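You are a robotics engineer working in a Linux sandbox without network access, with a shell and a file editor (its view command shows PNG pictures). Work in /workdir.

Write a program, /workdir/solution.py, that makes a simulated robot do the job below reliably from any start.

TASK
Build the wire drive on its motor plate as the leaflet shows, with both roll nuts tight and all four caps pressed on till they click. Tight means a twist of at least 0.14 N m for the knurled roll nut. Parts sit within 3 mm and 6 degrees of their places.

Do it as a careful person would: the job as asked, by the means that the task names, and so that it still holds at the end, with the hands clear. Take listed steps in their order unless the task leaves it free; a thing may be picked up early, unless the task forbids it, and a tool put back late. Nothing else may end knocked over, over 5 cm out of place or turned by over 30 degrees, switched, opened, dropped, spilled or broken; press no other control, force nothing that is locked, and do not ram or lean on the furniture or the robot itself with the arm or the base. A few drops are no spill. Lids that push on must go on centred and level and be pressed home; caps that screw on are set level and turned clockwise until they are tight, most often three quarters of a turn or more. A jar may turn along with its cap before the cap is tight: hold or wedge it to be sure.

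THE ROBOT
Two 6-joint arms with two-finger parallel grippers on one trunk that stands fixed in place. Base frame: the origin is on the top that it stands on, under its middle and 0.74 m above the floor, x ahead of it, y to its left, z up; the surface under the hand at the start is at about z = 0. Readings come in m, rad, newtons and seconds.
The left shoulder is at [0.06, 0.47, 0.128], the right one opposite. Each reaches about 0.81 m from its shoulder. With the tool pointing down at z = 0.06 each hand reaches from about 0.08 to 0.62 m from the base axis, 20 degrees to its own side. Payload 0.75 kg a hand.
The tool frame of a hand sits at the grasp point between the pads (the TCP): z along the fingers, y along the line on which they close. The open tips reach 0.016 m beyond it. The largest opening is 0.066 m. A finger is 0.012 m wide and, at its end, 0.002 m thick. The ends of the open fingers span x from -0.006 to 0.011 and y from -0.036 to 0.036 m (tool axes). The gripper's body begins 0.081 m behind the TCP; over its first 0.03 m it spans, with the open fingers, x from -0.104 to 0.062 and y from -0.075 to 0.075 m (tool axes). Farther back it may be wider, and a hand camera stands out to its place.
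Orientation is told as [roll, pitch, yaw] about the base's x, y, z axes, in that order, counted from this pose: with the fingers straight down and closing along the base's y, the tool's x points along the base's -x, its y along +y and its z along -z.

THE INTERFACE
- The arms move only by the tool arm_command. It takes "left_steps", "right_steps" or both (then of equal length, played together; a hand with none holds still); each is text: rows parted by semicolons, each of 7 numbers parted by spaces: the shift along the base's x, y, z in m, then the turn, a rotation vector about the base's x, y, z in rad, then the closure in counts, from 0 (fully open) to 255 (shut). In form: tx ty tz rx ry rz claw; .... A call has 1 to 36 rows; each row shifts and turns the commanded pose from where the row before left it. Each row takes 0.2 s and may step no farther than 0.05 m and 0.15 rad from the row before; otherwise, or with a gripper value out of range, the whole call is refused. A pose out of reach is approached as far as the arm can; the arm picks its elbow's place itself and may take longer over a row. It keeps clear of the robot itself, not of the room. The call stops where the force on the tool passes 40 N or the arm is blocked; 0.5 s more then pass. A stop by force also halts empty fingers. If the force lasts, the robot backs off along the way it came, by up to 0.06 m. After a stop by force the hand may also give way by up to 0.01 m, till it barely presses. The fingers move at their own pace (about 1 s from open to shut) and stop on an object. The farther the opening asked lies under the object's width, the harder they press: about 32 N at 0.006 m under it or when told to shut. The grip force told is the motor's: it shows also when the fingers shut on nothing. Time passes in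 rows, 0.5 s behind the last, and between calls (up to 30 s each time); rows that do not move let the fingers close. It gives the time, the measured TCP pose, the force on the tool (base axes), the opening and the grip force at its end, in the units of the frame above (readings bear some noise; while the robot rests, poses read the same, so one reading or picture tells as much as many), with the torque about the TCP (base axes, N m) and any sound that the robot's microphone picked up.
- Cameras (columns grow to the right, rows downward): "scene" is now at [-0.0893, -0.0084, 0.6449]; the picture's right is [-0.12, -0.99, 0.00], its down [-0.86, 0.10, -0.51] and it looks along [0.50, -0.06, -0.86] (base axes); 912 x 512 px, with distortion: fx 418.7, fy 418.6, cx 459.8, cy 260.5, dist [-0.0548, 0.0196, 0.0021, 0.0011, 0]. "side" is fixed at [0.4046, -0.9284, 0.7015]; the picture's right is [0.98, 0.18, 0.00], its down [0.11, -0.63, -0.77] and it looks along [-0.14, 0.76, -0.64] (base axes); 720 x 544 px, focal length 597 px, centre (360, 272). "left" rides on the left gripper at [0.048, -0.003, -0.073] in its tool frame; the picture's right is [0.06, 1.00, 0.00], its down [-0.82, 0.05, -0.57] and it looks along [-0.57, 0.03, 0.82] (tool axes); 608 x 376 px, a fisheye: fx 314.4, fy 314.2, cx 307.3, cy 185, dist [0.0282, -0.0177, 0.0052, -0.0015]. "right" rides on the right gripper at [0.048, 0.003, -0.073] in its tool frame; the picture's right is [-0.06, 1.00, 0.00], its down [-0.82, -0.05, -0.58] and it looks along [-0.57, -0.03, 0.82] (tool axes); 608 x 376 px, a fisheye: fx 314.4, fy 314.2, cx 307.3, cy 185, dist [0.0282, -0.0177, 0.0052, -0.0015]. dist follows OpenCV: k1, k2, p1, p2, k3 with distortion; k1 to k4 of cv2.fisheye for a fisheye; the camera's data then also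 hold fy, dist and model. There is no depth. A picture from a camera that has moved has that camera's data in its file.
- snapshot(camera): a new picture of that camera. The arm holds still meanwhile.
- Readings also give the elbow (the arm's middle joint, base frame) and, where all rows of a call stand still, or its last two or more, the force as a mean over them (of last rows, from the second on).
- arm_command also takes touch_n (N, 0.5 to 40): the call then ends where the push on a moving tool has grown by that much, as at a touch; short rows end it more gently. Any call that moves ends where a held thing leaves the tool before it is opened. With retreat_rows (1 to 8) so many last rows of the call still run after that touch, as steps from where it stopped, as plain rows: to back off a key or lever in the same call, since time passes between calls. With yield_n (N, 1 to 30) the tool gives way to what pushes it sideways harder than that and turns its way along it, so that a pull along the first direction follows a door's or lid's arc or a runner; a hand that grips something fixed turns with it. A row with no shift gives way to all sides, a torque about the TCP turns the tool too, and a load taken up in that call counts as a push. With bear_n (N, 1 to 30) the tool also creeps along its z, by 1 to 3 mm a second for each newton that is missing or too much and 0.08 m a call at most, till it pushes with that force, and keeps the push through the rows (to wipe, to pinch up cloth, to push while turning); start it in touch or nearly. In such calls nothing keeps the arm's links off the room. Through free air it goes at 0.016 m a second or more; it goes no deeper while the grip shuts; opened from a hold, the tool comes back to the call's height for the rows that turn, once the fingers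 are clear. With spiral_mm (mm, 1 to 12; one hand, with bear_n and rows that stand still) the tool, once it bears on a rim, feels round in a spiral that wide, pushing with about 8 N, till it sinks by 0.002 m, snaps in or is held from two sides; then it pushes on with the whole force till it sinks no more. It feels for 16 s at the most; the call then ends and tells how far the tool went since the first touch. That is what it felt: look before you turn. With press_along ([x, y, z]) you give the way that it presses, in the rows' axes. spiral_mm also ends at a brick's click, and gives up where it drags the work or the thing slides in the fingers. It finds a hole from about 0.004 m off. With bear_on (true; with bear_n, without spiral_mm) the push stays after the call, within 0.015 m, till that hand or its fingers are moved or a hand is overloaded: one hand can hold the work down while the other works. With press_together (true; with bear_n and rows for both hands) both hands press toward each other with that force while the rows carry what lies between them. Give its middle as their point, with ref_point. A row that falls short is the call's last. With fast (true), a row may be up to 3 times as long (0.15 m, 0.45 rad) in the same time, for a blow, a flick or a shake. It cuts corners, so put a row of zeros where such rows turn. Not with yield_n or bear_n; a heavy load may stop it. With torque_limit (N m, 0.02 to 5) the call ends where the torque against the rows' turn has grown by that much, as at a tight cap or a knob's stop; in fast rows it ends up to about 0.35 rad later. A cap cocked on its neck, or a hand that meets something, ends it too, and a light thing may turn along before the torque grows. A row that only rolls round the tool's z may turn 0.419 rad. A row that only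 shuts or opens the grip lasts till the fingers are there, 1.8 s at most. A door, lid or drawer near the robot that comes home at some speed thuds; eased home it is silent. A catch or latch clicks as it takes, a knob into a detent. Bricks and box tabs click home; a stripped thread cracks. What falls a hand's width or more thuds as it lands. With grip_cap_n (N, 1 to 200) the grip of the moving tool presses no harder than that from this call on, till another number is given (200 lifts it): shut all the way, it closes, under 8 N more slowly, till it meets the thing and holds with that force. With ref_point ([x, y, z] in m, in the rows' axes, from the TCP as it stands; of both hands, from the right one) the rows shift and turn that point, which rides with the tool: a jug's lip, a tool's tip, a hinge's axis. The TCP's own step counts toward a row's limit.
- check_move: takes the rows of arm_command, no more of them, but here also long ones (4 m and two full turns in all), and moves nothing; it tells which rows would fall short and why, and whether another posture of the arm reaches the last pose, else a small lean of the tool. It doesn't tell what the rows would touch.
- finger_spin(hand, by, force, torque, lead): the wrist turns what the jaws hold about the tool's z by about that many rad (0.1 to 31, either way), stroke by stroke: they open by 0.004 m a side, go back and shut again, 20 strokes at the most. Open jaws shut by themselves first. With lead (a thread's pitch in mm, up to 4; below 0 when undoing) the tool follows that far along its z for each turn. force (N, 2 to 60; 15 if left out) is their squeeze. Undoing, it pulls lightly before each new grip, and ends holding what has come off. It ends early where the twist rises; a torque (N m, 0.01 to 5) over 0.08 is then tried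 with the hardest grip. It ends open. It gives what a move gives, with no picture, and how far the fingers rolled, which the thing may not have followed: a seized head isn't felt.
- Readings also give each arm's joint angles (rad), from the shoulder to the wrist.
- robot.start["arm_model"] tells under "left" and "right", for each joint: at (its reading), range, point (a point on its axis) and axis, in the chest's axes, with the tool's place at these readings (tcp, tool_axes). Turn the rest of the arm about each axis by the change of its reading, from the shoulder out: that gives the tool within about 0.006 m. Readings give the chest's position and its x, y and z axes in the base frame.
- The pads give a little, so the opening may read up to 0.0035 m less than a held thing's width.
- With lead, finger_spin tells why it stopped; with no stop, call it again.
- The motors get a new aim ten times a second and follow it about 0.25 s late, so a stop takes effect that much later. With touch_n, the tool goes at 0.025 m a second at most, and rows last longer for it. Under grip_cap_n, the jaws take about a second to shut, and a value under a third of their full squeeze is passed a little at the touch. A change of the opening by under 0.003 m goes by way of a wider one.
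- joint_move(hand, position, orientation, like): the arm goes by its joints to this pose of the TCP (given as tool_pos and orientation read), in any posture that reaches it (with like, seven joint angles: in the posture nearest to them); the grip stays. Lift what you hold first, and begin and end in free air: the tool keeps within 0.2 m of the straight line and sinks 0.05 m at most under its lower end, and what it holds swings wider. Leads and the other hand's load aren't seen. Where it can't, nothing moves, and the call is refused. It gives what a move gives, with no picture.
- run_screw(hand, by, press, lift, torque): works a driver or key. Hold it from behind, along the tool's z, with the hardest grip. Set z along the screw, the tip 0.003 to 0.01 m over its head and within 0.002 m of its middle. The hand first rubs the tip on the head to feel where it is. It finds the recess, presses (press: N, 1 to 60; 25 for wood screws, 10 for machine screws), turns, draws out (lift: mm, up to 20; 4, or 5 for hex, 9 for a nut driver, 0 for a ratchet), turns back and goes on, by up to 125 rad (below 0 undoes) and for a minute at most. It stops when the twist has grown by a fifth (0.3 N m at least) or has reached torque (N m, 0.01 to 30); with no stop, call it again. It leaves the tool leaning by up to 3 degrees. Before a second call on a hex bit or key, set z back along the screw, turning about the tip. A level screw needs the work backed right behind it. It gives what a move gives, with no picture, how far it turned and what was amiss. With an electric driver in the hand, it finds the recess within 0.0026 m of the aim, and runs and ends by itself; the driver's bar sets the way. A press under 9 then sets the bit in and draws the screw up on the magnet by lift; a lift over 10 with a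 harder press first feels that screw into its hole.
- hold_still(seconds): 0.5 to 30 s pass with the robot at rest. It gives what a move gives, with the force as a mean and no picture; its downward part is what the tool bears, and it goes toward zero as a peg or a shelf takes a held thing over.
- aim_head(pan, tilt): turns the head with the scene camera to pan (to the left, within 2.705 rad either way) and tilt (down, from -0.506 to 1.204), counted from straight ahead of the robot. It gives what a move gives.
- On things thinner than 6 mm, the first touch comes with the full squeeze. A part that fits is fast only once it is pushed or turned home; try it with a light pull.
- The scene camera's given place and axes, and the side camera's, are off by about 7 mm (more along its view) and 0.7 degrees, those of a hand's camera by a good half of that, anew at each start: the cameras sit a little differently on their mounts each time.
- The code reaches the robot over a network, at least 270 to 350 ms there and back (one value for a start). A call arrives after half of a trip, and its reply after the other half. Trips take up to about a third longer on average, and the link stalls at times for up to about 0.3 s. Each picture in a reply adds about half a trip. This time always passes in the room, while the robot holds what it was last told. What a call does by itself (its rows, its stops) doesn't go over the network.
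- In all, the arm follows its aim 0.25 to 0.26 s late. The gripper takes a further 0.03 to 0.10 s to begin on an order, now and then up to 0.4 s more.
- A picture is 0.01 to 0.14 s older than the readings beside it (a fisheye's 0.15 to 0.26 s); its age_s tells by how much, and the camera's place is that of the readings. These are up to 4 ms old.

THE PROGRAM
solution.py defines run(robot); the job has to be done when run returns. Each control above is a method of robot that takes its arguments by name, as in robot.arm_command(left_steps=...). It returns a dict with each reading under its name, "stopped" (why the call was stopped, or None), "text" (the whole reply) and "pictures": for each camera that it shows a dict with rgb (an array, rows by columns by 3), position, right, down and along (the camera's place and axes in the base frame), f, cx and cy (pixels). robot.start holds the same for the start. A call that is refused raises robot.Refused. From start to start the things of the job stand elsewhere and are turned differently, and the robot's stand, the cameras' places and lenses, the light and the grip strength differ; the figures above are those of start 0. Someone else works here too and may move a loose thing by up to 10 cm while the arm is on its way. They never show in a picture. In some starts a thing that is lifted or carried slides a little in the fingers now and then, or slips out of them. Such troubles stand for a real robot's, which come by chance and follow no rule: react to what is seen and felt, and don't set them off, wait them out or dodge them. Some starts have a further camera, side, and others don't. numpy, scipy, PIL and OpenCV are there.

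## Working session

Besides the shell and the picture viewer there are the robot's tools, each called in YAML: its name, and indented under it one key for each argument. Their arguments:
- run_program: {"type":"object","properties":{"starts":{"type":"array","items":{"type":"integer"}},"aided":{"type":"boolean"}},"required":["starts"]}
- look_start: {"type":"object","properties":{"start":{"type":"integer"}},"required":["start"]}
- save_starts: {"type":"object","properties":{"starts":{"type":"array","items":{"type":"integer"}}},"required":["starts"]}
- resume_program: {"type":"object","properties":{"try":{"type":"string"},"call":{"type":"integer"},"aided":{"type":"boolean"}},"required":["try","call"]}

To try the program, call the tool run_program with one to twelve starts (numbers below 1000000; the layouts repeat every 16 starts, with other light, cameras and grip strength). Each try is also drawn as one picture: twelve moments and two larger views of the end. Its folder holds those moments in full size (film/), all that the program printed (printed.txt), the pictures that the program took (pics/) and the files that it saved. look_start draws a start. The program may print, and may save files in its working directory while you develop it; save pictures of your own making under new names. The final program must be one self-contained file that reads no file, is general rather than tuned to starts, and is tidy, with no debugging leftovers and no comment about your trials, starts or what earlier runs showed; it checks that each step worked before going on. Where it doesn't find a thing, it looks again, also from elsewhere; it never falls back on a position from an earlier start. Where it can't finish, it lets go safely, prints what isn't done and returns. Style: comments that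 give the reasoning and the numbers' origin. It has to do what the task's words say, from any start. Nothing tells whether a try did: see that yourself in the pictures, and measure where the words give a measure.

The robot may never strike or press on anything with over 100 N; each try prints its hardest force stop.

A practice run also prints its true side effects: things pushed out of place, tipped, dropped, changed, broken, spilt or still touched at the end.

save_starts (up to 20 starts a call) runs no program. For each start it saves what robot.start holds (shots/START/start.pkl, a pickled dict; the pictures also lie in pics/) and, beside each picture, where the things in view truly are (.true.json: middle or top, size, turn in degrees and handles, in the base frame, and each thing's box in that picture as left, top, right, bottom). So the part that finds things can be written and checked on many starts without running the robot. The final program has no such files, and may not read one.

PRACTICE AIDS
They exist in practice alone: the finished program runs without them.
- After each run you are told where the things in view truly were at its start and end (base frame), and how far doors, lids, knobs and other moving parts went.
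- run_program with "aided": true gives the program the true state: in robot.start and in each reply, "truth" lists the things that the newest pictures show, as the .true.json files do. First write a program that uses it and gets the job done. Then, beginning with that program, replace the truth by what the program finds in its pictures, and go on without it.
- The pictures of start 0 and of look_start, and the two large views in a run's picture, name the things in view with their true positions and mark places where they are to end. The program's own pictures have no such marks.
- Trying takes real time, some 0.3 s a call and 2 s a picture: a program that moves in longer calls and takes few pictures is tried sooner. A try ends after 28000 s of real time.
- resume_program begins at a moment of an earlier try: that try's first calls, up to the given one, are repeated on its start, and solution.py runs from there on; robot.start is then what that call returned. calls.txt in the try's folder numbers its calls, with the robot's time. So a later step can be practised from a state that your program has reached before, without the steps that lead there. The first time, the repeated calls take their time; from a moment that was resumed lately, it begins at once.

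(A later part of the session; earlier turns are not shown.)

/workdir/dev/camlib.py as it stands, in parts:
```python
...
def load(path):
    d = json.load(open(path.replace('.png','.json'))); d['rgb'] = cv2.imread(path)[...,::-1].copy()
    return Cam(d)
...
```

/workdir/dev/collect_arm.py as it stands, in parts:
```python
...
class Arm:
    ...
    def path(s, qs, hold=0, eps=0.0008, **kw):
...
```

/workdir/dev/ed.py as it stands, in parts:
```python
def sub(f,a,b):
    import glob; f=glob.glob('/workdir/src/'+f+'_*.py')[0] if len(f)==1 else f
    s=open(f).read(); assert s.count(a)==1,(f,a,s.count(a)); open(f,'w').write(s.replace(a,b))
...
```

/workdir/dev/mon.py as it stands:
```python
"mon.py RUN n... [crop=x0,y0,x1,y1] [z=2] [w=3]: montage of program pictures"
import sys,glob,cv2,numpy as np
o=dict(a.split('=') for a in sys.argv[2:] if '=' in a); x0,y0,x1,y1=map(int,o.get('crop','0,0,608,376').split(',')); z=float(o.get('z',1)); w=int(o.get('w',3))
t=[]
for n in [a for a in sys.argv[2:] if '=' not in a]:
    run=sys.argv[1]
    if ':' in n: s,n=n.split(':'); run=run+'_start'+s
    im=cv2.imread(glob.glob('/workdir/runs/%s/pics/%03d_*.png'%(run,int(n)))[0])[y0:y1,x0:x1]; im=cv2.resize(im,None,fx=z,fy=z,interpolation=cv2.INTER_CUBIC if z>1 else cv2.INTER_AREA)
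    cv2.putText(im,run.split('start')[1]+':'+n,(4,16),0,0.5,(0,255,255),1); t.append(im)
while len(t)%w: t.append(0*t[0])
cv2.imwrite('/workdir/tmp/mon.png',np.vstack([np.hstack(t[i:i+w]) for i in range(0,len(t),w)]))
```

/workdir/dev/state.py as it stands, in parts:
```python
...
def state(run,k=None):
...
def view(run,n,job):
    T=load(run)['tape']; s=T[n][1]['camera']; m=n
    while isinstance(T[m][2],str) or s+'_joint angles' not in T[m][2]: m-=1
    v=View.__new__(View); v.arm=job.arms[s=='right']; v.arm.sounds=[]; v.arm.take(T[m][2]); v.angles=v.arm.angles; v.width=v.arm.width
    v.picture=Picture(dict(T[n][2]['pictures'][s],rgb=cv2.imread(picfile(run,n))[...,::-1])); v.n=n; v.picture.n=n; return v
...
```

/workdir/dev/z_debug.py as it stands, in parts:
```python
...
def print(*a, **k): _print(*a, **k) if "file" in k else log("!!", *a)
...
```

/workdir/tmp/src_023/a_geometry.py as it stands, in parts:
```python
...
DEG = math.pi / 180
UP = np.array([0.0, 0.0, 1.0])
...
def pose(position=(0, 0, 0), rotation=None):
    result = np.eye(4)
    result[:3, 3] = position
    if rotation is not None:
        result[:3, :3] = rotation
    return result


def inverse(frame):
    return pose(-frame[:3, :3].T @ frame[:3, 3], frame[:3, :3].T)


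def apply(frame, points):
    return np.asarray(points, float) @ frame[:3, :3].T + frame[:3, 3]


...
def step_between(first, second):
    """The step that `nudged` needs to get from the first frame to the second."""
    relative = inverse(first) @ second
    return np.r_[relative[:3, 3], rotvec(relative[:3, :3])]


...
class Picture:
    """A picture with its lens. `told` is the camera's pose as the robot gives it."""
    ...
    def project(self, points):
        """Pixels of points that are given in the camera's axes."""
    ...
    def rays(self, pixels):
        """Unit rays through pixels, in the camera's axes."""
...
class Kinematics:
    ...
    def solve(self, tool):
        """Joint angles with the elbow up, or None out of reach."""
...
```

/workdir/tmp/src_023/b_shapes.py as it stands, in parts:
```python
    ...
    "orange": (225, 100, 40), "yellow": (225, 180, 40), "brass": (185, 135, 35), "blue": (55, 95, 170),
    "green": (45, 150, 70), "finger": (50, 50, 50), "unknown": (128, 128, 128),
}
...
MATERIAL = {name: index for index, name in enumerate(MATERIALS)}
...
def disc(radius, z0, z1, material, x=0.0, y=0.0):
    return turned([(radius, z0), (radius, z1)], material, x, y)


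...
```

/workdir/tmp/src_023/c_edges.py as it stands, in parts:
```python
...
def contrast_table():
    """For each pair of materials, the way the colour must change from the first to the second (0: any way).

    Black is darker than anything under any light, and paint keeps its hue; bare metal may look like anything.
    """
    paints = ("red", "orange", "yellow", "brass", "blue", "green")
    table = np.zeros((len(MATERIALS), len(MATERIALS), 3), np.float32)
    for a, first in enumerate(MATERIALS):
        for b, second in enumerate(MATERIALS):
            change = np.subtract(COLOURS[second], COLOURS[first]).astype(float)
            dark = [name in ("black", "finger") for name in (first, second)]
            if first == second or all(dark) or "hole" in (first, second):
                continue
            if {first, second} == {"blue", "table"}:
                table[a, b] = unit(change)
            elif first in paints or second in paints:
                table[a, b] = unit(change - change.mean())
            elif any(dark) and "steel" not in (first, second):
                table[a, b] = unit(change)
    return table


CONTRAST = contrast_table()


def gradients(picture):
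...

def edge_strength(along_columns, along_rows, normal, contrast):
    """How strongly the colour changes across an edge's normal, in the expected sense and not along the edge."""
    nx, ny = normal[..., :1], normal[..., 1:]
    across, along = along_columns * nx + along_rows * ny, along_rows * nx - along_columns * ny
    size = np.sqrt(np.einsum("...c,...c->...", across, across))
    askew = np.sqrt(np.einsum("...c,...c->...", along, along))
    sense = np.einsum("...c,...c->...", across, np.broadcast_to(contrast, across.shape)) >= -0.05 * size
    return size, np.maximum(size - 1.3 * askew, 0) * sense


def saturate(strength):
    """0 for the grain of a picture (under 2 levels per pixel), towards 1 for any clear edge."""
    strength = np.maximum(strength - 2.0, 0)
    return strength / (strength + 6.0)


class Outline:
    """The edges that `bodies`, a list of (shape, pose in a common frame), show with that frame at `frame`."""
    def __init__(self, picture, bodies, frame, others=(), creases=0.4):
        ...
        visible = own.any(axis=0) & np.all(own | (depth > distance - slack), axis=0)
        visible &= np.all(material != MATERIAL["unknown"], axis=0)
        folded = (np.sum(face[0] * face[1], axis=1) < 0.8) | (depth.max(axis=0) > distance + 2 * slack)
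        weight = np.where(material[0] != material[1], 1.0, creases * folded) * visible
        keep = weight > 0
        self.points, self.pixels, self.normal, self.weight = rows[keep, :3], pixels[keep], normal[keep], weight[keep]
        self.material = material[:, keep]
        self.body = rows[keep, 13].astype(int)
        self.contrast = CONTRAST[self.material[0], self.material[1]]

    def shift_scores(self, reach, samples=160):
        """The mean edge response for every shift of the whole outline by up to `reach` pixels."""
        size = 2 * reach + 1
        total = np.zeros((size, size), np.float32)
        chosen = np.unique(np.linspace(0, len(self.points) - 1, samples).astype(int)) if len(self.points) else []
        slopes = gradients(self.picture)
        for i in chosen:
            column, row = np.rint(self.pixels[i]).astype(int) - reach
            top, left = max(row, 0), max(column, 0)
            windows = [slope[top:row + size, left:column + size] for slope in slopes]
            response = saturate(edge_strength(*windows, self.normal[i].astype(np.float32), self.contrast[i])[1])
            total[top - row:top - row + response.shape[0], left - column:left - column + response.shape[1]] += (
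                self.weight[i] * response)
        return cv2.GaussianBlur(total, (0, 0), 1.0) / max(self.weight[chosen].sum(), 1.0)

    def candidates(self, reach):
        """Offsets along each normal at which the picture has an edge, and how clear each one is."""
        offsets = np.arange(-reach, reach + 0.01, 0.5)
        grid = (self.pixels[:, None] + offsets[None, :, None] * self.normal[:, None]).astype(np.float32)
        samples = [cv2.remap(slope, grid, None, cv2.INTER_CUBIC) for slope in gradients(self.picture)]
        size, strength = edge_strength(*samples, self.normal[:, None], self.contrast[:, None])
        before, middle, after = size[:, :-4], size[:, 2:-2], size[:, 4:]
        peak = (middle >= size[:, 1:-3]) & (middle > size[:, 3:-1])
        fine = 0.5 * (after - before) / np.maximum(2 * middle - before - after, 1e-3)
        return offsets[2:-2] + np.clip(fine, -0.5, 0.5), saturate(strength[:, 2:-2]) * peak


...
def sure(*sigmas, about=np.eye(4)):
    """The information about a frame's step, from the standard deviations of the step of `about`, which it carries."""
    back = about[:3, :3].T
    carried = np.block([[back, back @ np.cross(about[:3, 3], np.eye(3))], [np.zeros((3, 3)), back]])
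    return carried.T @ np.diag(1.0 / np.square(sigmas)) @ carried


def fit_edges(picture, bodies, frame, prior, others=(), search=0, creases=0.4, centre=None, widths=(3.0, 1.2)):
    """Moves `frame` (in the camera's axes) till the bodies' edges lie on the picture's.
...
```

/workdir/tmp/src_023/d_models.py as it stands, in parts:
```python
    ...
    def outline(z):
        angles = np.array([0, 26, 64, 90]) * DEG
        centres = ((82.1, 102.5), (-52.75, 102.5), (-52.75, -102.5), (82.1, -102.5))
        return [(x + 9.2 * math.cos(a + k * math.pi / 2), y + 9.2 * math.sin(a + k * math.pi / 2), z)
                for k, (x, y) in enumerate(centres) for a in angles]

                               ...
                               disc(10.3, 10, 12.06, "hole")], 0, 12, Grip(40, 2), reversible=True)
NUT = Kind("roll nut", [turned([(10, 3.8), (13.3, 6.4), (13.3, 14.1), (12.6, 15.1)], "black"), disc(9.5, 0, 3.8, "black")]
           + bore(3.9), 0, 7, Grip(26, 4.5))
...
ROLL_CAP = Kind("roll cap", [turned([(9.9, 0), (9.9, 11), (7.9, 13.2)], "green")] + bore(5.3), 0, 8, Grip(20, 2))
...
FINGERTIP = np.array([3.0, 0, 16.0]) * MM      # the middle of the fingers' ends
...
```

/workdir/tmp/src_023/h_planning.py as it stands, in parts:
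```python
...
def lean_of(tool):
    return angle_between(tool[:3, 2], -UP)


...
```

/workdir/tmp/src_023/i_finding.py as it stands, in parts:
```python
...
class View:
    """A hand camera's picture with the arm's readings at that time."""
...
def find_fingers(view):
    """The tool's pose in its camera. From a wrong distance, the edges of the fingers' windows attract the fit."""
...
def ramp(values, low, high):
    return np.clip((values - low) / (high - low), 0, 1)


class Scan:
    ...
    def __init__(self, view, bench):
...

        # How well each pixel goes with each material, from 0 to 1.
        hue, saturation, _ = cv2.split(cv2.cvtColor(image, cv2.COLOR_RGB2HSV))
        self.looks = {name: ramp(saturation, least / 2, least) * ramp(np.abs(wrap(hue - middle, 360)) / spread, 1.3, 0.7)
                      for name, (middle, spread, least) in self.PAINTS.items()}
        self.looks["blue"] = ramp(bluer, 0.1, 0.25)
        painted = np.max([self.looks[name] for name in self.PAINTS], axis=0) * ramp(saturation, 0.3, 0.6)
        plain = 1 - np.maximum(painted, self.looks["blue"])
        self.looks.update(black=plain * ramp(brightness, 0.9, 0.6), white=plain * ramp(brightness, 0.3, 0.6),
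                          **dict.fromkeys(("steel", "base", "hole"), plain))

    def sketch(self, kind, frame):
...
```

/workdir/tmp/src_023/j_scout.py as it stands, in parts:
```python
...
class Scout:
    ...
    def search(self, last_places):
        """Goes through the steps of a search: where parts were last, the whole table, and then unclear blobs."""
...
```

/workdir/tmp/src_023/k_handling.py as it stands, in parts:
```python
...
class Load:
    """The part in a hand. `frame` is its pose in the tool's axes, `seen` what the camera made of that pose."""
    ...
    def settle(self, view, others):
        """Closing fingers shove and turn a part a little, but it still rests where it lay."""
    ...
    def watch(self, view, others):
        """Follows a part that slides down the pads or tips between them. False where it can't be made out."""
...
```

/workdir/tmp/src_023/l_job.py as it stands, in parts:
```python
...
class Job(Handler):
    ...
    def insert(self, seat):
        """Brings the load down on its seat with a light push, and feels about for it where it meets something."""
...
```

View /workdir/tmp/mon.png

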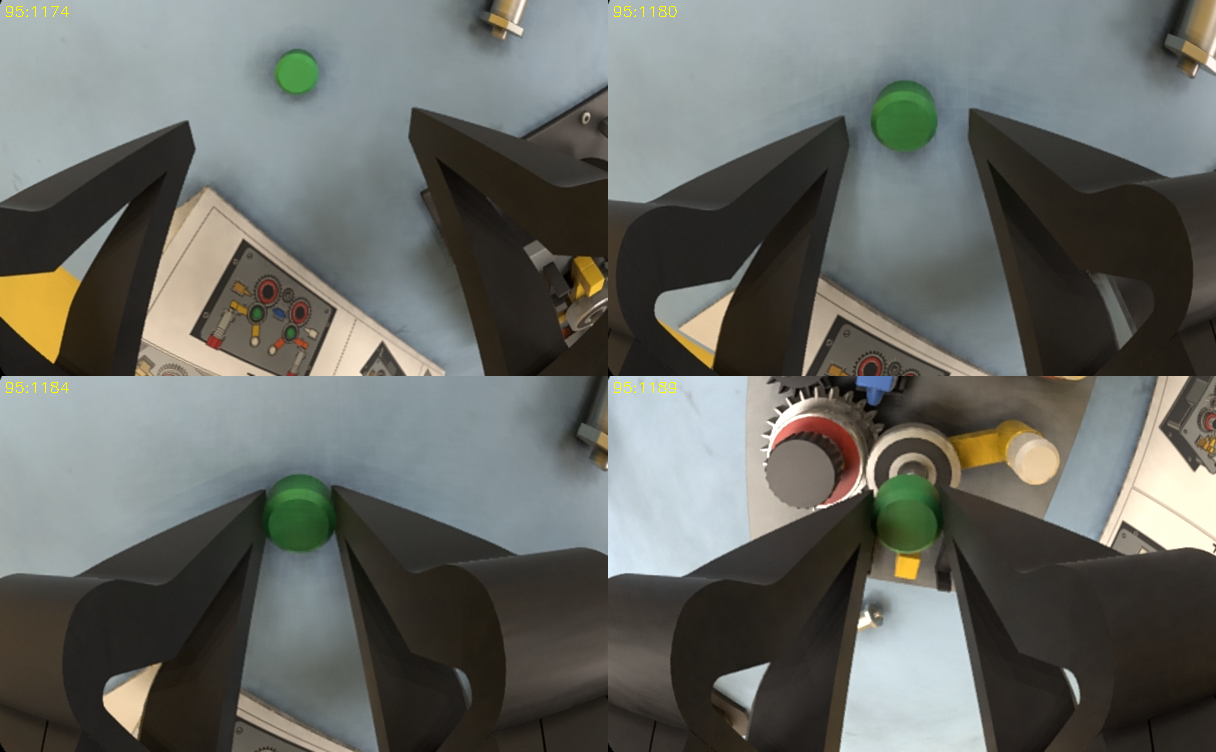

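```bash
cd /workdir && python3 dev/mon.py 023_start93 358 364 524 531 537 547 564 570 576 w=3 z=0.9
```

```text
(no output)
```

View /workdir/tmp/mon.png

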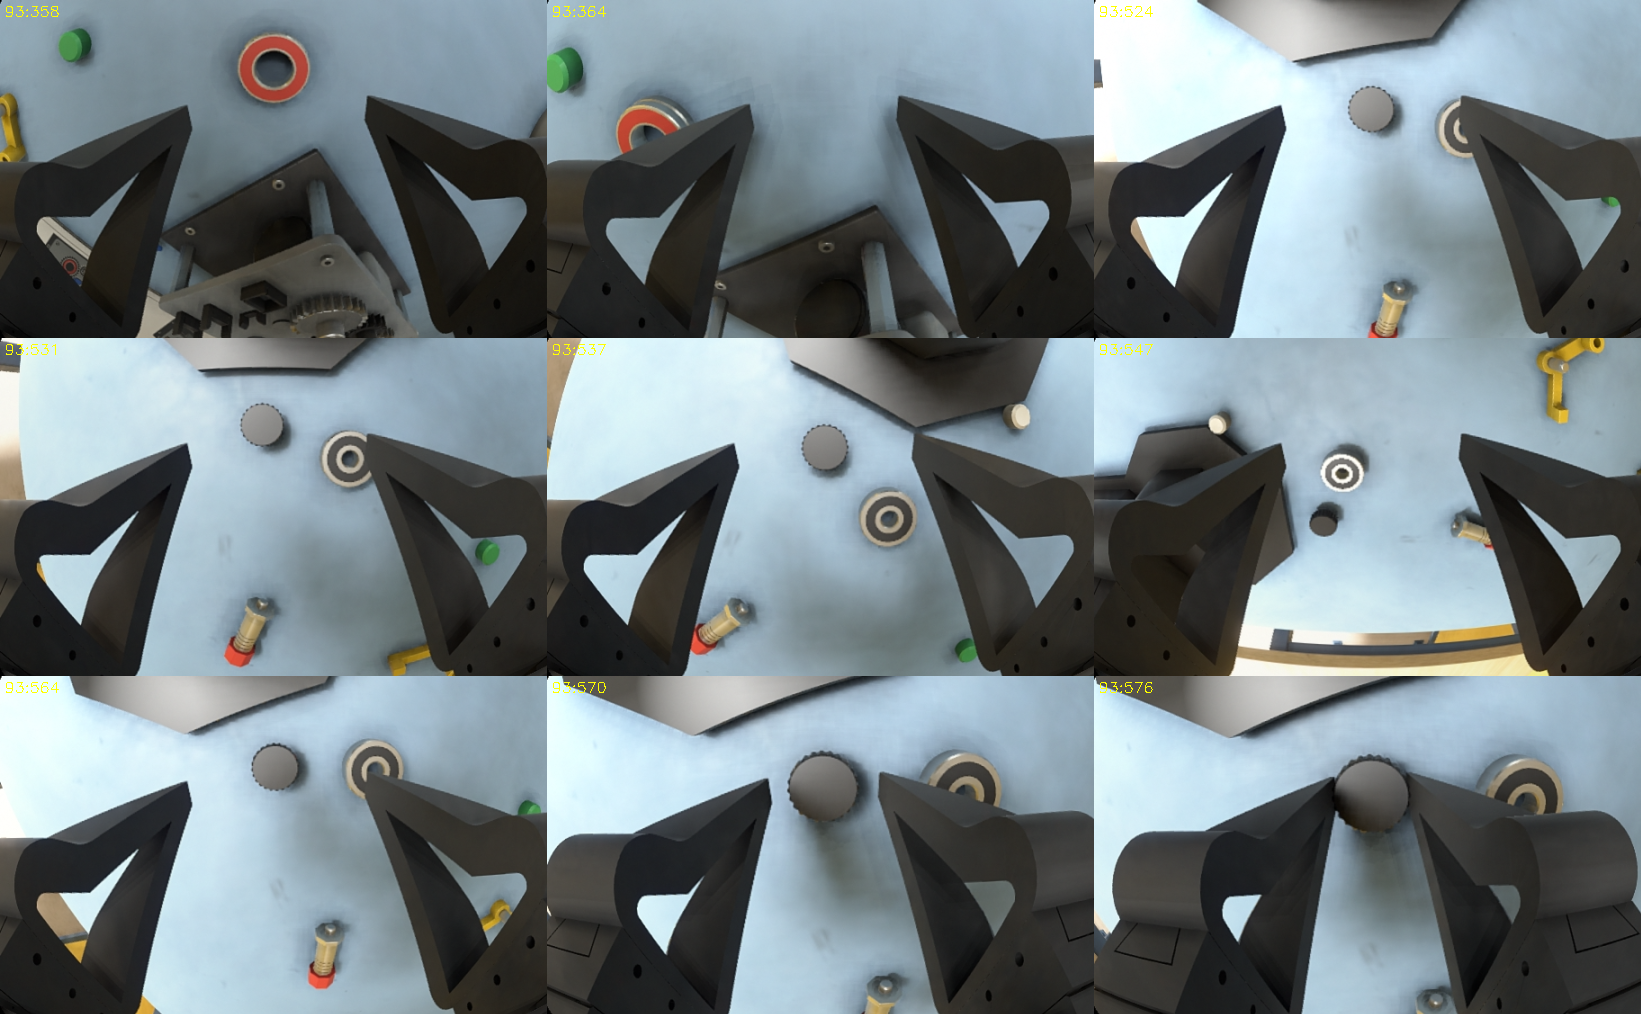

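```bash
cd /workdir && cat dev/state.py dev/z_debug.py dev/cases.py | cut -c1-220; cat dev/data.py
```

```text
from see import *
import l_job as J
from l_job import *
class Upk(pickle.Unpickler):
    def persistent_load(s,k): return None if k=='robot' else KINDS[int(k[1:])] if k[0]=='K' else getattr(J,k[1:])
def state(run,k=None):
    if k is None: k=max(int(f.split('state')[-1][:-4]) for f in glob.glob(f'/workdir/runs/{run}/state*.pkl'))
    j=Upk(open(f'/workdir/runs/{run}/state{k}.pkl','rb')).load()[0]
    if len(j.arms[0].errors)==12:
        for a in j.arms: a.errors=np.r_[a.errors,np.zeros(5)]; a.shunned=[]
        j.calibration.solve()
    if abs(j.bench.leaflet[2,3])<0.03:
        T=load(run)['tape']; n=[i for i,t in enumerate(T) if t[0]=='snapshot' and t[1]['camera']=='scene'][-1]
        P=Picture(dict(T[n][2]['pictures']['scene'],rgb=cv2.imread(picfile(run,n))[...,::-1])); j.bench.leaflet=find_leaflet(P,find_plate(P).frame); j.bench.robot_bodies=Bench(j.arms).robot_bodies
    B=Bench(j.arms); j.bench.__dict__.update(feet=B.feet,soles=B.soles,robot_bodies=B.robot_bodies); j.bench.__dict__.setdefault("strays",{}); return j
def view(run,n,job):
    T=load(run)['tape']; s=T[n][1]['camera']; m=n
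    while isinstance(T[m][2],str) or s+'_joint angles' not in T[m][2]: m-=1
    v=View.__new__(View); v.arm=job.arms[s=='right']; v.arm.sounds=[]; v.arm.take(T[m][2]); v.angles=v.arm.angles; v.width=v.arm.width
    v.picture=Picture(dict(T[n][2]['pictures'][s],rgb=cv2.imread(picfile(run,n))[...,::-1])); v.n=n; v.picture.n=n; return v
def truth(run,n):
    t=load(run)['tape'][n][2].get('truth') or []; return [u for u in (t['things'] if isinstance(t,dict) else t) if 'centre' in u]
def crop(v,p,r,size=250,fit=None):
    X=apply(inverse(v.camera),p); c=v.picture.project(X); k=size/(2*r*v.picture.focal[0]/np.linalg.norm(X))
    M=np.array([[-k,0,size/2+k*c[0]],[0,-k,size/2+k*c[1]]]); im=cv2.warpAffine(gam(v.picture.rgb[...,::-1]),M,(size,size),flags=cv2.INTER_CUBIC)
    if fit is not None and hasattr(fit,'outline'):
        for q,ok in zip(v.picture.project(apply(fit.frame,fit.outline.points)),fit.found>0.4): cv2.circle(im,tuple(int(a) for a in np.rint((M[:,:2]@q+M[:,2])*16)),10,(0,255,0) if ok else (255,0,255),-1,cv2.LINE_AA,4)
    return im
def label(im,t,y=12): cv2.putText(im,t,(3,y),0,0.4,(0,0,0),2); cv2.putText(im,t,(3,y),0,0.4,(0,255,255)); return im
import builtins
builtins.log=lambda *a,**k:None; builtins.show=lambda *a,**k:None; builtins.tell_held=lambda *a:None

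# ---- development only ----
import time, pickle, os, traceback
np.set_printoptions(suppress=True, linewidth=200)
T0 = time.time(); DBG = dict(servo=[], truth=[], n=0, t=0, shots=[], tape=[], last=[])
FULL = open('full.txt', 'w')
def log(*a, level=1):
    if level < 2: print('[%d]' % DBG['n'], *a, file=FULL, flush=True)
def clock(): return 't=%.0f real=%.0f cpu=%.0f' % (DBG['t'], time.time() - T0, time.process_time())
def extras(text): return ' | '.join(x for x in text.split('\n') if x and not x.startswith(('stops so far', 'left_', 'right_', 'chest', 'head', 't:', 'left joints', 'right joints')))
def show(tag, view, fit, expected=None):
    log('    see', tag, '%.2f' % fit.score, fit.count, '' if expected is None else np.round(step_between(expected, fit.frame) * 1000, 1))
    if hasattr(fit, 'outline'):
        DBG['shots'].append(dict(tag=tag, n=view.picture.n, score=fit.score, px=view.picture.project(apply(fit.frame, fit.outline.points)).astype('f2' if 0 else 'f4'), found=fit.found > 0.4))
_pinit = Picture.__init__
def _pi(self, data): _pinit(self, data); self.n = DBG['n']
Picture.__init__ = _pi
class Tap:
    def __init__(s, robot):
        s._r = robot; s.start = robot.start; s.Refused = robot.Refused; s.note('start', {}, robot.start)
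    def note(s, name, kw, r):
        DBG['t'] = r.get('t', DBG['t'])
        if r.get('pictures') and r.get('truth'):
            tr = r['truth']; tr = tr['things'] if isinstance(tr, dict) else tr; DBG['last'] = tr
            for t in tr:
                if 'centre' in t: DBG['truth'] = [u for u in DBG['truth'] if not (u['name'] == t['name'] and np.linalg.norm(np.subtract(u['centre'], t['centre'])) < 0.015)] + [t]
        c = dict(r); c['pictures'] = {k: {a: b for a, b in v.items() if a != 'rgb'} for k, v in (r.get('pictures') or {}).items()}
        DBG['tape'].append((name, kw, c))
    def __getattr__(s, name):
        f = getattr(s._r, name)
        def call(**kw):
            DBG['n'] += 1
            try: r = f(**kw)
            except s.Refused as e:
                DBG['tape'].append((name, kw, str(e))); raise
            s.note(name, kw, r)
            if name != 'snapshot' and (name != 'check_move' or DBG['n'] < 200 or 'short' in r['text']) and extras(r['text']): log('      ~', name, extras(r['text']))
            return r
        return call
TRUE = {'motor pinion': [(PINION, 0)], 'drive gear': [(GEAR, 0)], 'grooved feed roll': [(FEED_ROLL, 0)], 'knurled roll nut': [(NUT, 0)], 'outlet guide': [(OUTLET_GUIDE, 3)], 'middle guide': [(MIDDLE_GUIDE, 3)], 'inlet gu
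        'pressure arm': [(YELLOW_ARM, 1), (ORANGE_ARM, 1)], 'pivot cap': [(PIVOT_CAP, 0)], 'smooth pressure roll': [(PRESSURE_ROLL, 0)], 'roll cap': [(ROLL_CAP, 0)], 'spring tensioner': [(TENSIONER, 1)]}
def true_frame(t, kind):
    k = dict(TRUE[t['name']])[kind]
    return pose([*t['centre'][:2], t['foot_top_z'][0]], rot_z((t['yaw'] + 90 * k) * DEG)) @ pose([*-kind.shape.centre[:2], 0])
def tell_truth(job, kind, seat):
    S = job.bench.plate.frame @ seat
    for t in DBG['last']:
        if kind in dict(TRUE.get(t['name'], [])) and np.linalg.norm(true_frame(t, kind)[:3, 3] - S[:3, 3]) < 0.035:
            F = true_frame(t, kind); log('   TRUE', t['centre'], t['foot_top_z'], 'yaw', t['yaw'], 'tilt', t['tilt'], 'off', np.round((F - S)[:3, 3] * 1000))
def true_near(kind, p, r=0.04):
    c = [t for t in DBG['last'] if kind in dict(TRUE.get(t['name'], [])) and np.linalg.norm(t['centre'] - p) < r]
    return min(c, key=lambda t: np.linalg.norm(t['centre'] - p)) if c else None
def tell_held(job):
    L = job.load; p = apply(L.arm.tool @ L.frame, L.kind.shape.centre); t = true_near(L.kind, p)
    if t and (t['tilt'] > 2 or abs(t['centre'][2] - p[2]) > 0.002): log('    true held', np.round((t['centre'] - p) * 1000), 'tilt', t['tilt'])
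def tell_drop(job, L):
    log('   DROP from', np.round(L.arm.tool[:3, 3], 3), L.kind.name)
class Pk(pickle.Pickler):
    def persistent_id(s, o):
        if isinstance(o, Tap): return 'robot'
        if isinstance(o, Kind): return 'K%d' % KINDS.index(o)
        if isinstance(o, type) and globals().get(o.__name__) is o: return 'C' + o.__name__
class Upk(pickle.Unpickler):
    def persistent_load(s, k): return DBG.get('robot') if k == 'robot' else KINDS[int(k[1:])] if k[0] == 'K' else globals()[k[1:]]
RESUME = None; STOP = 99; FUMBLE = {}
def checkpoint(job, number):
    with open('state%d.pkl' % number, 'wb') as f: Pk(f).dump((job, DBG['truth']))
    log('checkpoint', number); scatter(job, number)
    if number >= STOP: raise Failure('dev stop')
FUMBLES = {}
def dev_job(job):
    for s, f in FUMBLES.items():
        if np.allclose(pickle.load(open('/workdir/shots/%d/start.pkl' % s, 'rb'))['left_tool_pos'], job.robot.start['left_tool_pos'], atol=0.002): FUMBLE.update(f); log('fumbles', f)
    if RESUME:
        DBG['robot'] = job.robot; job, DBG['truth'] = Upk(open('/workdir/runs/%s/state%d.pkl' % RESUME, 'rb')).load(); Job.get_ready = lambda s: None
    return job
def fumble(job):
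    "dev test of the recovery: let the part fall from a leaning hand"
    k = len(job.bench.fitted)
    if k not in FUMBLE: return
    lean, height = FUMBLE.pop(k); L = job.load; arm = L.arm; room = job.bench.room()
    spots, costs = free_spots(room, 0.05); costs += 30 * np.abs(np.linalg.norm(spots - arm.kinematics.shoulder[:2], axis=1) - 0.38)
    for i in np.argsort(costs):
        for yaw in np.arange(0, 6.3, 0.26):
            tool = pose((*spots[i], height), rot_z(yaw) @ rot(np.array(lean) * DEG) @ FINGERS_DOWN)
            if posture_cost(arm, tool, 0.03) < 3 and min(room.gaps(tool, arm.OPEN)) > 0.012:
                job.travel(arm, tool); arm.set_opening(arm.OPEN); job.robot.hold_still(seconds=1); job.load = None; job.bench.miss(Thing(L.kind, L.place)); job.travel(arm, job.rest_pose(arm)); raise Setback("FUMBLE")
SCATTER = {}
def scatter(job, number):
    "dev: test pictures of parts that lie on the plate"
    plan = [v for s, v in SCATTER.items() if np.allclose(pickle.load(open('/workdir/shots/%d/start.pkl' % s, 'rb'))['left_tool_pos'], job.robot.start['left_tool_pos'], atol=0.002)]
    if not plan or plan[0][0] != number: return
    rng = np.random.default_rng(number); P = job.bench.plate
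    for i, (k, y) in enumerate(zip(plan[0], rng.permutation([-0.065, 0, 0.065]))):
        kind = STEPS[k][0]
        try:
            spot = apply(P.frame, (rng.uniform(-0.03, 0.06), y + rng.uniform(-0.015, 0.015), 0))
            def grab():
                if job.load: job.empty_hands()
                job.survey([kind])
                part = min(job.bench.lying(kind), key=lambda p: np.linalg.norm(p.middle - spot))
                job.take_up(part, min(pick_options(job.arms, job.bench.room(but=part), part), key=lambda p: p.cost + 10 * np.linalg.norm(p.arm.kinematics.shoulder - spot))); arm = job.load.arm
                tool = job.viewpoint(arm, spot, rng.uniform(-1.5, 1.5), (0, 0), rng.uniform(0.175, 0.185))
                if tool is None: raise Setback('no drop pose')
                job.travel(arm, shifted(tool, -0.018 * UP)); return arm
            arm = persevere(3, grab)
            arm.set_opening(arm.OPEN); job.robot.hold_still(seconds=2); job.load = None; log('SCATTER', KINDS.index(kind), kind.name, np.round(spot, 3))
            for yaw in (-2.4, -0.8, 0.8, 2.4):
                for y in (-0.07, 0, 0.07):
                    arm = min(job.arms, key=lambda a: np.linalg.norm(a.kinematics.shoulder - P.frame[:3, 3]))
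                    tool = job.viewpoint(arm, apply(P.frame, (0.015, y, 0.015)), yaw, (0, 0), 0.18)
                    if tool is not None:
                        job.travel(arm, tool); v = View(arm); job.sight_plate(v); log('VIEW', y, yaw)
            with open('state%d.pkl' % (100 + i), 'wb') as f: Pk(f).dump((job, DBG['truth']))
        except (Setback, Failure, ValueError) as e: log('scatter failed', e)
    raise Failure('dev stop')
def nut_report(job, arm, seat, tag):
    log("  ", tag, np.round((apply(inverse(arm.tool) @ job.bench.plate.frame, seat[:3, 3]) - FINGERTIP) * 1000, 1), arm.force[2], arm.moment[2], round(arm.width * 1000, 1), "roll %.3f lag %.0f" % (arm.angles[5], 1000 * (
_print = print
def print(*a, **k): _print(*a, **k) if "file" in k else log("!!", *a)
_run = run
def run(robot):
    try: _run(Tap(robot))
    except Exception: traceback.print_exc(); log(traceback.format_exc())
    log("end", clock()); _print(clock())
    pickle.dump(dict(servo=DBG['servo'], shots=DBG['shots'], tape=DBG['tape']), open('dbg.pkl', 'wb'))
from state import *
def cases(prefix='022'):
    out=[]
    for d in sorted(glob.glob('/workdir/runs/%s_*'%prefix)):
        i=-1; run=d.split('/')[-1]
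        for l in open(d+'/full.txt'):
            if 'SCATTER' in l: i+=1; out.append(dict(run=run,i=i,kind=KINDS[int(l.split()[2])],views=[]))
            if ' VIEW ' in l: w=l.split(); out[-1]['views'].append((int(w[0][1:-1]),float(w[2]),float(w[3])))
    return out
def topdown(v,j,z=0.015,k=1.5):
    xs,ys=np.arange(0.1,-0.075,-MM/k),np.arange(0.125,-0.125,-MM/k)
    px=v.picture.project(apply(inverse(v.camera)@j.bench.plate.frame,grid(xs,ys,[z]))).reshape(len(xs),len(ys),2).astype('f4')
    return cv2.remap(gam(v.picture.rgb[...,::-1]),px,None,cv2.INTER_CUBIC)
if __name__=='__main__':
    t=[]; C=cases()
    for n,c in enumerate(C):
        if n+1<len(C) and C[n+1]['run']==c['run']: continue
        j=state(c['run'],100+c['i']); v=view(c['run'],[w for w in c['views'] if w[1]==0][1][0],j)
        t.append(label(topdown(v,j),'%s last case %d'%(c['run'][9:],n)))
    cv2.imwrite('/workdir/tmp/mon.png',np.vstack([np.hstack(t[i:i+4]) for i in range(0,12,4)]))
import sys, pickle, glob, json, os
sys.path.insert(0,'/workdir/src'); sys.path.insert(0,'/workdir/dev')
import numpy as np, cv2
np.set_printoptions(precision=3,suppress=True,linewidth=200)
def pics(run):
    L=[l for l in pickle.load(open(f'/workdir/runs/{run}/log.pkl','rb')) if l['kind']=='pic']
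    fs=sorted([f for f in glob.glob(f'/workdir/runs/{run}/pics/*.png') if not os.path.basename(f).startswith('000_')],key=lambda f:int(os.path.basename(f).split('_')[0]))
    assert len(fs)==len(L),(len(fs),len(L))
    for l,f in zip(L,fs): l['file']=f
    return L
def rgb(l): return cv2.imread(l['file'])[...,::-1].copy()
def picdata(l): return dict(l['data'],rgb=rgb(l))
def gam(i): return np.clip(255*(i/255.)**0.75*1.1,0,255).astype('uint8')
```

```bash
cd /workdir && cat > dev/scores.py <<'E'
"scores.py RUNPREFIX...: distribution of fit scores by tag"
import sys,glob,re,collections,numpy as np
S=collections.defaultdict(list)
for p in sys.argv[1:]:
    for f in glob.glob('/workdir/runs/%s_*/full.txt'%p):
        for l in open(f):
            m=re.search(r'see ([a-z ]+?) (?:\d\.\d\d )?(\d\.\d\d) (\d+)( |$)',l)
            if m: S[m[1]].append(float(m[2]))
for k in sorted(S): print('%-28s %4d'%(k,len(S[k])),np.round(np.percentile(S[k],[0,2,10,50]),2))
E
python3 dev/scores.py 015 016 017 018 019 021 022
cat > dev/t_nut3.py <<'E'
from state import *
t=[]
for n,px in ((524,(308,121)),(537,(308,121)),(531,(291,96)),(564,(305,101)),(570,(306,124))):
    f='/workdir/runs/023_start93/pics/%d_right'%n
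    P=Picture(dict(json.load(open(f+'.json')),rgb=cv2.imread(f+'.png')[...,::-1]))
    r=P.told[:3,:3]@P.rays(np.array(px,float)); p=P.told[:3,3]+r*(0.015-P.told[2,3])/r[2]
    F=inverse(P.told)@pose(p*(1,1,0))
    fit=fit_edges(P,NUT.alone,F,sure(.01,.01,.008,.02,.02,.001),search=10,widths=(4,2.5,1.2)); print(n,fit.score,fit.count,np.round((P.told@fit.frame)[:3,3],3))
    c=P.project(apply(fit.frame,NUT.shape.centre)); k=4; M=np.array([[k,0,160-k*c[0]],[0,k,160-k*c[1]]]); im=cv2.warpAffine(P.rgb[...,::-1],M,(320,320),flags=cv2.INTER_CUBIC)
    for q,ok in zip(P.project(apply(fit.frame,fit.outline.points)),fit.found>0.4): cv2.circle(im,tuple(int(a) for a in np.rint((M[:,:2]@q+M[:,2])*16)),16,(0,255,0) if ok else (255,0,255),-1,cv2.LINE_AA,4)
    t.append(im)
cv2.imwrite('/workdir/tmp/mon.png',np.hstack(t))
E
cd dev && python3 t_nut3.py
```

```text
drive gear                    182 [0.01 0.3  0.52 0.61]
feed roll                     176 [0.   0.35 0.73 0.82]
fingers                       546 [0.72 0.79 0.84 0.93]
held drive gear               310 [0.42 0.45 0.5  0.58]
held feed roll                583 [0.61 0.66 0.7  0.77]
held inlet guide              124 [0.59 0.61 0.66 0.75]
held middle guide             202 [0.24 0.54 0.6  0.68]
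held motor pinion             274 [0.49 0.54 0.57 0.66]
held orange pressure arm      138 [0.65 0.66 0.71 0.75]
held outlet guide             125 [0.6  0.62 0.69 0.76]
held pivot cap                236 [0.5  0.54 0.59 0.7 ]
held pressure roll            211 [0.72 0.73 0.76 0.79]
held roll cap                 207 [0.46 0.61 0.65 0.75]
held roll nut                 378 [0.37 0.47 0.55 0.66]
held spring tensioner         210 [0.64 0.66 0.7  0.77]
held yellow pressure arm      120 [0.28 0.6  0.65 0.77]
inlet guide                    79 [0.45 0.6  0.72 0.81]
middle guide                   87 [0.32 0.49 0.57 0.71]
motor pinion                  101 [0.5  0.55 0.62 0.7 ]
orange pressure arm            86 [0.61 0.75 0.79 0.87]
outlet guide                   86 [0.69 0.7  0.78 0.86]
pivot cap                     140 [0.03 0.69 0.72 0.79]
plate                        4201 [0.45 0.52 0.56 0.64]
pressure roll                 138 [0.74 0.77 0.78 0.84]
roll cap                      130 [0.59 0.62 0.83 0.88]
roll nut                      187 [0.   0.59 0.7  0.8 ]
seated drive gear              73 [0.5  0.52 0.56 0.64]
seated feed roll               69 [0.72 0.74 0.76 0.8 ]
seated inlet guide             30 [0.8  0.82 0.85 0.89]
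seated middle guide            30 [0.59 0.63 0.72 0.76]
seated motor pinion            38 [0.53 0.55 0.59 0.65]
seated orange pressure arm     29 [0.72 0.73 0.81 0.86]
seated outlet guide            30 [0.71 0.73 0.76 0.86]
seated pivot cap               55 [0.76 0.77 0.79 0.85]
seated pressure roll           50 [0.78 0.79 0.8  0.83]
seated roll cap                52 [0.78 0.8  0.82 0.85]
seated roll nut               515 [0.34 0.58 0.64 0.74]
seated spring tensioner        46 [0.73 0.75 0.76 0.81]
seated yellow pressure arm     29 [0.72 0.73 0.75 0.83]
spring tensioner              124 [0.69 0.7  0.74 0.8 ]
yellow pressure arm            71 [0.75 0.76 0.8  0.86]
524 0.34717147211281535 48 [ 0.193 -0.459  0.011]
537 0.48800314629292596 50 [ 0.191 -0.465  0.017]
531 0.5767967112728313 57 [ 0.191 -0.463  0.   ]
564 0.7579533933819204 74 [ 0.193 -0.461 -0.   ]
570 0.51174515182982 66 [ 0.193 -0.462 -0.   ]
```

View /workdir/tmp/mon.png

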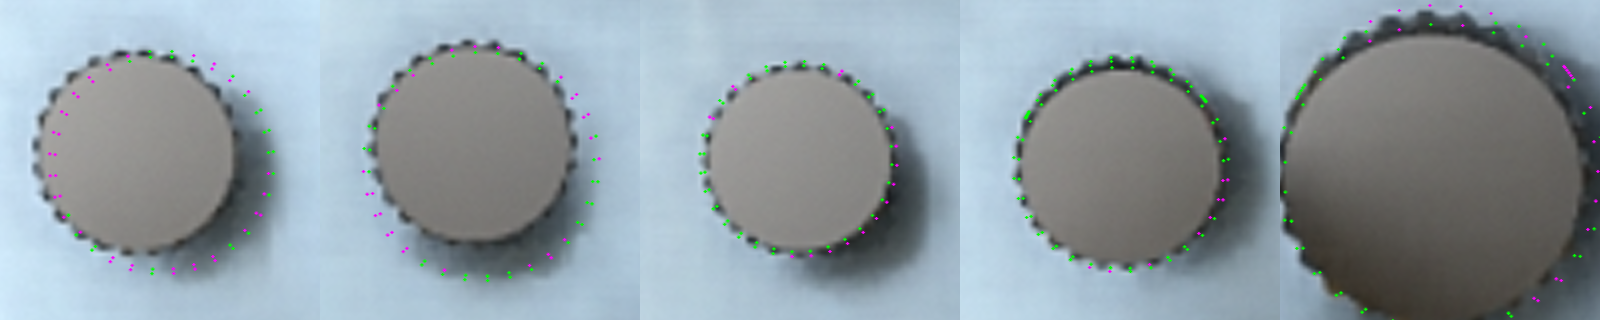

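```bash
cd /workdir/dev && cat ed.py && cat > /tmp/e1.py <<'E'
import sys; sys.path.insert(0,'/workdir/dev')
from ed import *
sub('b','''"green": (45, 150, 70), "finger": (50, 50, 50), "unknown"''','''"green": (45, 150, 70), "finger": (50, 50, 50), "knurl": (45, 45, 45), "unknown"''')
sub('c','''name in ("black", "finger")''','''name in ("black", "finger", "knurl")''')
sub('c','''def edge_strength(along_columns, along_rows, normal, contrast):''','''def edge_strength(along_columns, along_rows, normal, contrast, strictness):''')
sub('c','size - 1.3 * askew','size - strictness * askew')
sub('c','''        self.contrast = CONTRAST[self.material[0], self.material[1]]
''','''        self.contrast = CONTRAST[self.material[0], self.material[1]]
        # A knurl's outline zigzags. Held to its direction as strictly as others, it would lose against its own shadow.
        self.strictness = np.where(np.any(self.material == MATERIAL["knurl"], axis=0), KN[0], 1.3).astype(np.float32)
''')
sub('c','''            response = saturate(edge_strength(*windows, self.normal[i].astype(np.float32), self.contrast[i])[1])
''','''            response = saturate(edge_strength(*windows, self.normal[i].astype(np.float32), self.contrast[i],
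                                              self.strictness[i])[1])
''')
sub('c','self.contrast[:, None])','self.contrast[:, None], self.strictness[:, None])')
sub('c','CONTRAST = contrast_table()\n','CONTRAST = contrast_table()\nKN = [0.4]\n')
sub('d','''(12.6, 15.1)], "black"), disc(9.5, 0, 3.8, "black")]''','''(12.6, 15.1)], "knurl"), disc(9.5, 0, 3.8, "knurl")]''')
sub('i','''        self.looks.update(black=plain * ramp(brightness, 0.9, 0.6), white=plain * ramp(brightness, 0.3, 0.6),
                          **dict.fromkeys(("steel", "base", "hole"), plain))
''','''        self.looks["black"] = self.looks["knurl"] = plain * ramp(brightness, 0.9, 0.6)
        self.looks.update(white=plain * ramp(brightness, 0.3, 0.6), steel=plain, base=plain, hole=plain)
''')
E
python3 /tmp/e1.py
cat > t_nut4.py <<'E'
from state import *
import c_edges
rng=np.random.default_rng(0); C=[]
for n,px in ((524,(306,121)),(537,(308,121)),(531,(291,96)),(564,(305,101)),(570,(306,124))):
    f='/workdir/runs/023_start93/pics/%d_right'%n
    P=Picture(dict(json.load(open(f+'.json')),rgb=cv2.imread(f+'.png')[...,::-1])); C.append((P,P.told,np.array(px,float)))
for d in sorted(glob.glob('/workdir/runs/015_*')+glob.glob('/workdir/runs/022_*')):
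    run=d.split('/')[-1]
    S=[s for s in load(run)['shots'] if s['tag']=='roll nut' and s['score']>0.4][:4]
    if not S: continue
    j=state(run)
    for s in S:
        v=view(run,s['n'],j); C.append((v.picture,v.camera,(s['px'].min(0)+s['px'].max(0))/2))
print(len(C))
for kn in (1.3,0.8,0.5,0.25,0.0):
    c_edges.KN[0]=kn; R=[]
    for P,cam,px in C:
        r=cam[:3,:3]@P.rays(px); p=cam[:3,3]+r*(0.01-cam[2,3])/r[2]; out=[]
        for a in range(4):
            F=inverse(cam)@pose(p*(1,1,0)+0.002*np.array([np.cos(a*1.57),np.sin(a*1.57),0]))
            fit=fit_edges(P,NUT.alone,F,sure(.004,.004,.0025,.01,.01,.001),search=20,widths=(4,2.5,1.2)); out.append([*(cam@fit.frame)[:2,3]-p[:2],fit.score])
        out=np.array(out); s=Outline(P,NUT.alone,inverse(cam)@pose(p*(1,1,0)+[*np.median(out[:,:2],axis=0),0])).shift_scores(20); yy,xx=np.mgrid[-20:21,-20:21]; far=np.hypot(xx,yy)>5
        R.append([np.abs(out[:,:2]).max()*1000,out[:,:2].std(0).max()*1000,out[:,2].min(),s[~far].max()/s[far].max()])
    R=np.array(R); print(kn,'first5 off',R[:5,0].round(1),'score',R[:5,2].round(2),'margin',R[:5,3].round(2),'| rest spread',np.percentile(R[5:,1],[50,90,100]).round(2),'score',np.percentile(R[5:,2],[0,10,50]).round(2),'margin',np.percentile(R[5:,3],[0,10,50]).round(2))
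E
time python3 t_nut4.py
```

```text
def sub(f,a,b):
    import glob; f=glob.glob('/workdir/src/'+f+'_*.py')[0] if len(f)==1 else f
    s=open(f).read(); assert s.count(a)==1,(f,a,s.count(a)); open(f,'w').write(s.replace(a,b))
def cut(f,a,b,new):
    "replace from a up to (not including) b"
    import glob; f=glob.glob('/workdir/src/'+f+'_*.py')[0] if len(f)==1 else f
    s=open(f).read(); assert s.count(a)==1,(f,a,s.count(a)); i=s.index(a); k=s.index(b,i+1) if b else len(s); open(f,'w').write(s[:i]+new+s[k:])
81
1.3 first5 off [4.6 3.7 4.2 0.2 1.9] score [0.41 0.36 0.35 0.76 0.5 ] margin [1.23 0.89 0.94 1.25 1.25] | rest spread [0.02 0.03 0.11] score [0.56 0.68 0.78] margin [1.07 1.54 1.96]
0.8 first5 off [1.2 0.5 0.1 0.2 1.1] score [0.74 0.8  0.71 0.8  0.52] margin [1.03 1.07 1.16 1.35 1.34] | rest spread [0.01 0.02 0.07] score [0.65 0.74 0.82] margin [1.13 1.54 1.9 ]
0.5 first5 off [1.2 0.5 0.1 0.2 1.1] score [0.77 0.81 0.73 0.8  0.56] margin [1.14 1.13 1.26 1.39 1.29] | rest spread [0.01 0.02 0.04] score [0.68 0.76 0.83] margin [1.19 1.54 1.86]
0.25 first5 off [1.2 0.5 0.1 0.2 1.1] score [0.78 0.81 0.74 0.8  0.56] margin [1.2  1.17 1.32 1.43 1.29] | rest spread [0.01 0.02 0.04] score [0.7  0.77 0.83] margin [1.23 1.55 1.83]
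0.0 first5 off [1.2 0.5 0.1 0.2 1.1] score [0.78 0.81 0.75 0.8  0.56] margin [1.24 1.22 1.36 1.45 1.28] | rest spread [0.01 0.02 0.05] score [0.7  0.77 0.83] margin [1.26 1.54 1.8 ]
real	1m28.284s
user	1m28.966s
sys	0m1.369s
```

```bash
cd /workdir/dev && python3 - <<'E'
from ed import *
sub('c','KN[0], 1.3','0.5, 1.3'); sub('c','KN = [0.4]\n','')
E
cat t_seat.py; cd ..; python3 dev/mon.py 023_start95 1184 1189 crop=240,80,360,200 z=5 w=2
```

```text
from state import *
import re
# sight_seat's score on empty seats: pictures taken at the previous step's seat check, with the next step's kind
out={}
for run in sys.argv[1:]:
  txt=open(f'/workdir/runs/{run}/full.txt').read()
  for k in range(1,20):
    m=re.search(r'\[(\d+)\] checkpoint %d\n'%k,txt)
    if not m: break
    n=int(re.findall(r'\[(\d+)\]\s+see seated',txt[:m.start()])[-1]); j=state(run,k); v=view(run,n,j)
    J.View=lambda arm:v; sc=[]
    builtins.show=lambda tag,view,fit,*a: sc.append(fit.score); builtins.tell_truth=lambda *a:None
    last=j.bench.fitted.pop()
    for kind,seat in [STEPS[k]]+[s for s in STEPS[k+1:] if np.linalg.norm((s[1]-last[1])[:2,3])<0.001][:1]:
      j.bench.fitted.append(last); h=j.sight_seat(v.arm,kind,seat); j.bench.fitted.pop()
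      out.setdefault(kind.name,[[],[]])[0].append('%.2f'%sc[-1]+('' if h is None else '(%.0f)'%(h*1e3)))
    j.sight_seat(v.arm,*last); out.setdefault(last[0].name,[[],[]])[1].append('%.2f'%sc[-1])
for k,(e,f) in out.items(): print(k,'empty',*e,'| full',*f)
```

View /workdir/tmp/mon.png

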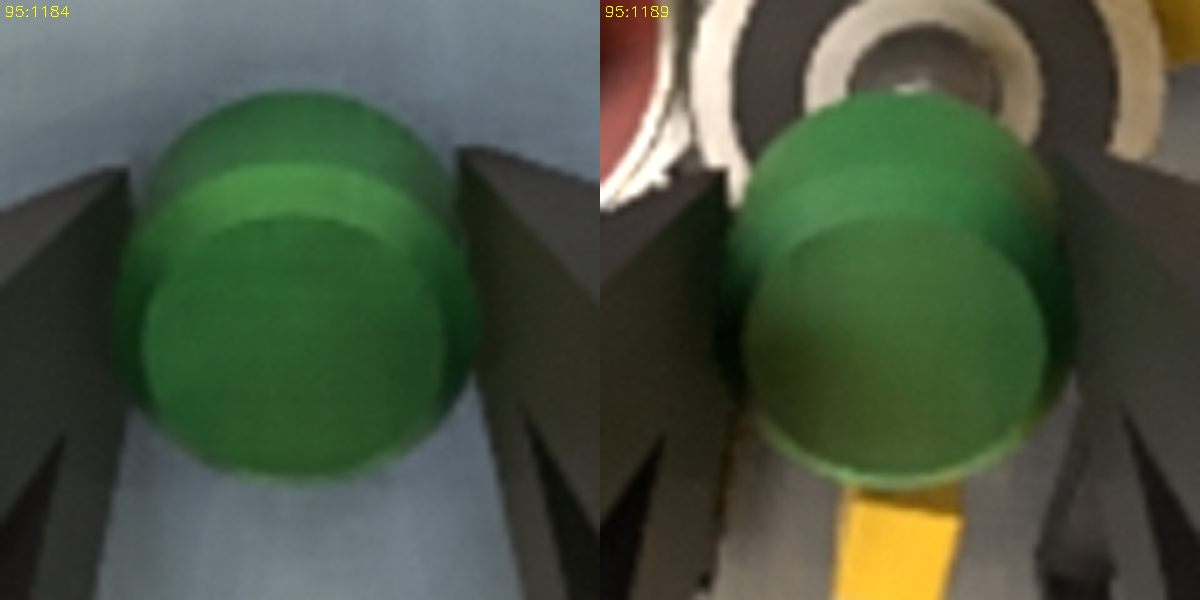

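```bash
cd /workdir/dev && cat > t_cap2.py <<'E'
from state import *
j=state('022_start64',0); arm=j.arms[1]; arm.errors*=0
def V(n):
    f='/workdir/runs/023_start95/pics/%d_right'%n
    v=View.__new__(View); v.arm=arm; v.width=0.018; v.picture=Picture(dict(json.load(open(f+'.json')),rgb=cv2.imread(f+'.png')[...,::-1]))
    arm.angles=v.angles=arm.kinematics.solve(v.picture.told@inverse(arm.told_mount)); return v
v=V(1174); v.width=0.066; fit=find_fingers(v); print('fingers',fit.score); arm.errors[6:12]=step_between(arm.told_mount,inverse(fit.frame))
v=V(1184); print('lean',lean_of(arm.tool)/DEG)
F=inverse(arm.tool)@pose(apply(arm.tool,FINGERTIP)-0.002*UP); L=Load(arm,ROLL_CAP,ROLL_CAP.grips[0],F)
builtins.show=lambda tag,view,fit,*a: print(tag,fit.score); builtins.log=print
L.settle(v,[]); print('tip over cap floor',apply(inverse(L.frame),FINGERTIP)*1000)
v=V(1189); print('lean',lean_of(arm.tool)/DEG,'elbow',arm.angles[2]); print(L.watch(v,[]))
E
python3 t_cap2.py; ls ../runs | grep -c . ; python3 t_seat.py $(ls ../runs | grep ^015 | head -8) 2>&1 | grep "roll nut"
```

```text
fingers 0.9256736943972589
lean 4.654160512317418
held roll cap 0.6241950651820547
    moved in hand 36 [ 1.3 -0.4  0.   0.  -0.  -0. ]
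tip over cap floor [-0.948 -0.909  1.992]
lean 5.560231476822771 elbow 0.38967811255281665
held roll cap 0.52 0.6092172781468409
True
91
roll nut empty 0.28 0.34 0.31 0.28 0.30 0.37 0.36 0.27 0.35 0.21 0.30 0.28 0.30 0.00 0.25 0.26 0.31 0.26 0.37 0.34 0.35 0.00 0.40 0.35 0.32 0.36 0.33 0.25 0.31 0.32 0.38 0.26 | full 0.64 0.78 0.83 0.82 0.81 0.78 0.84 0.81 0.79 0.81 0.79 0.69 0.66 0.77 0.83 0.81
```

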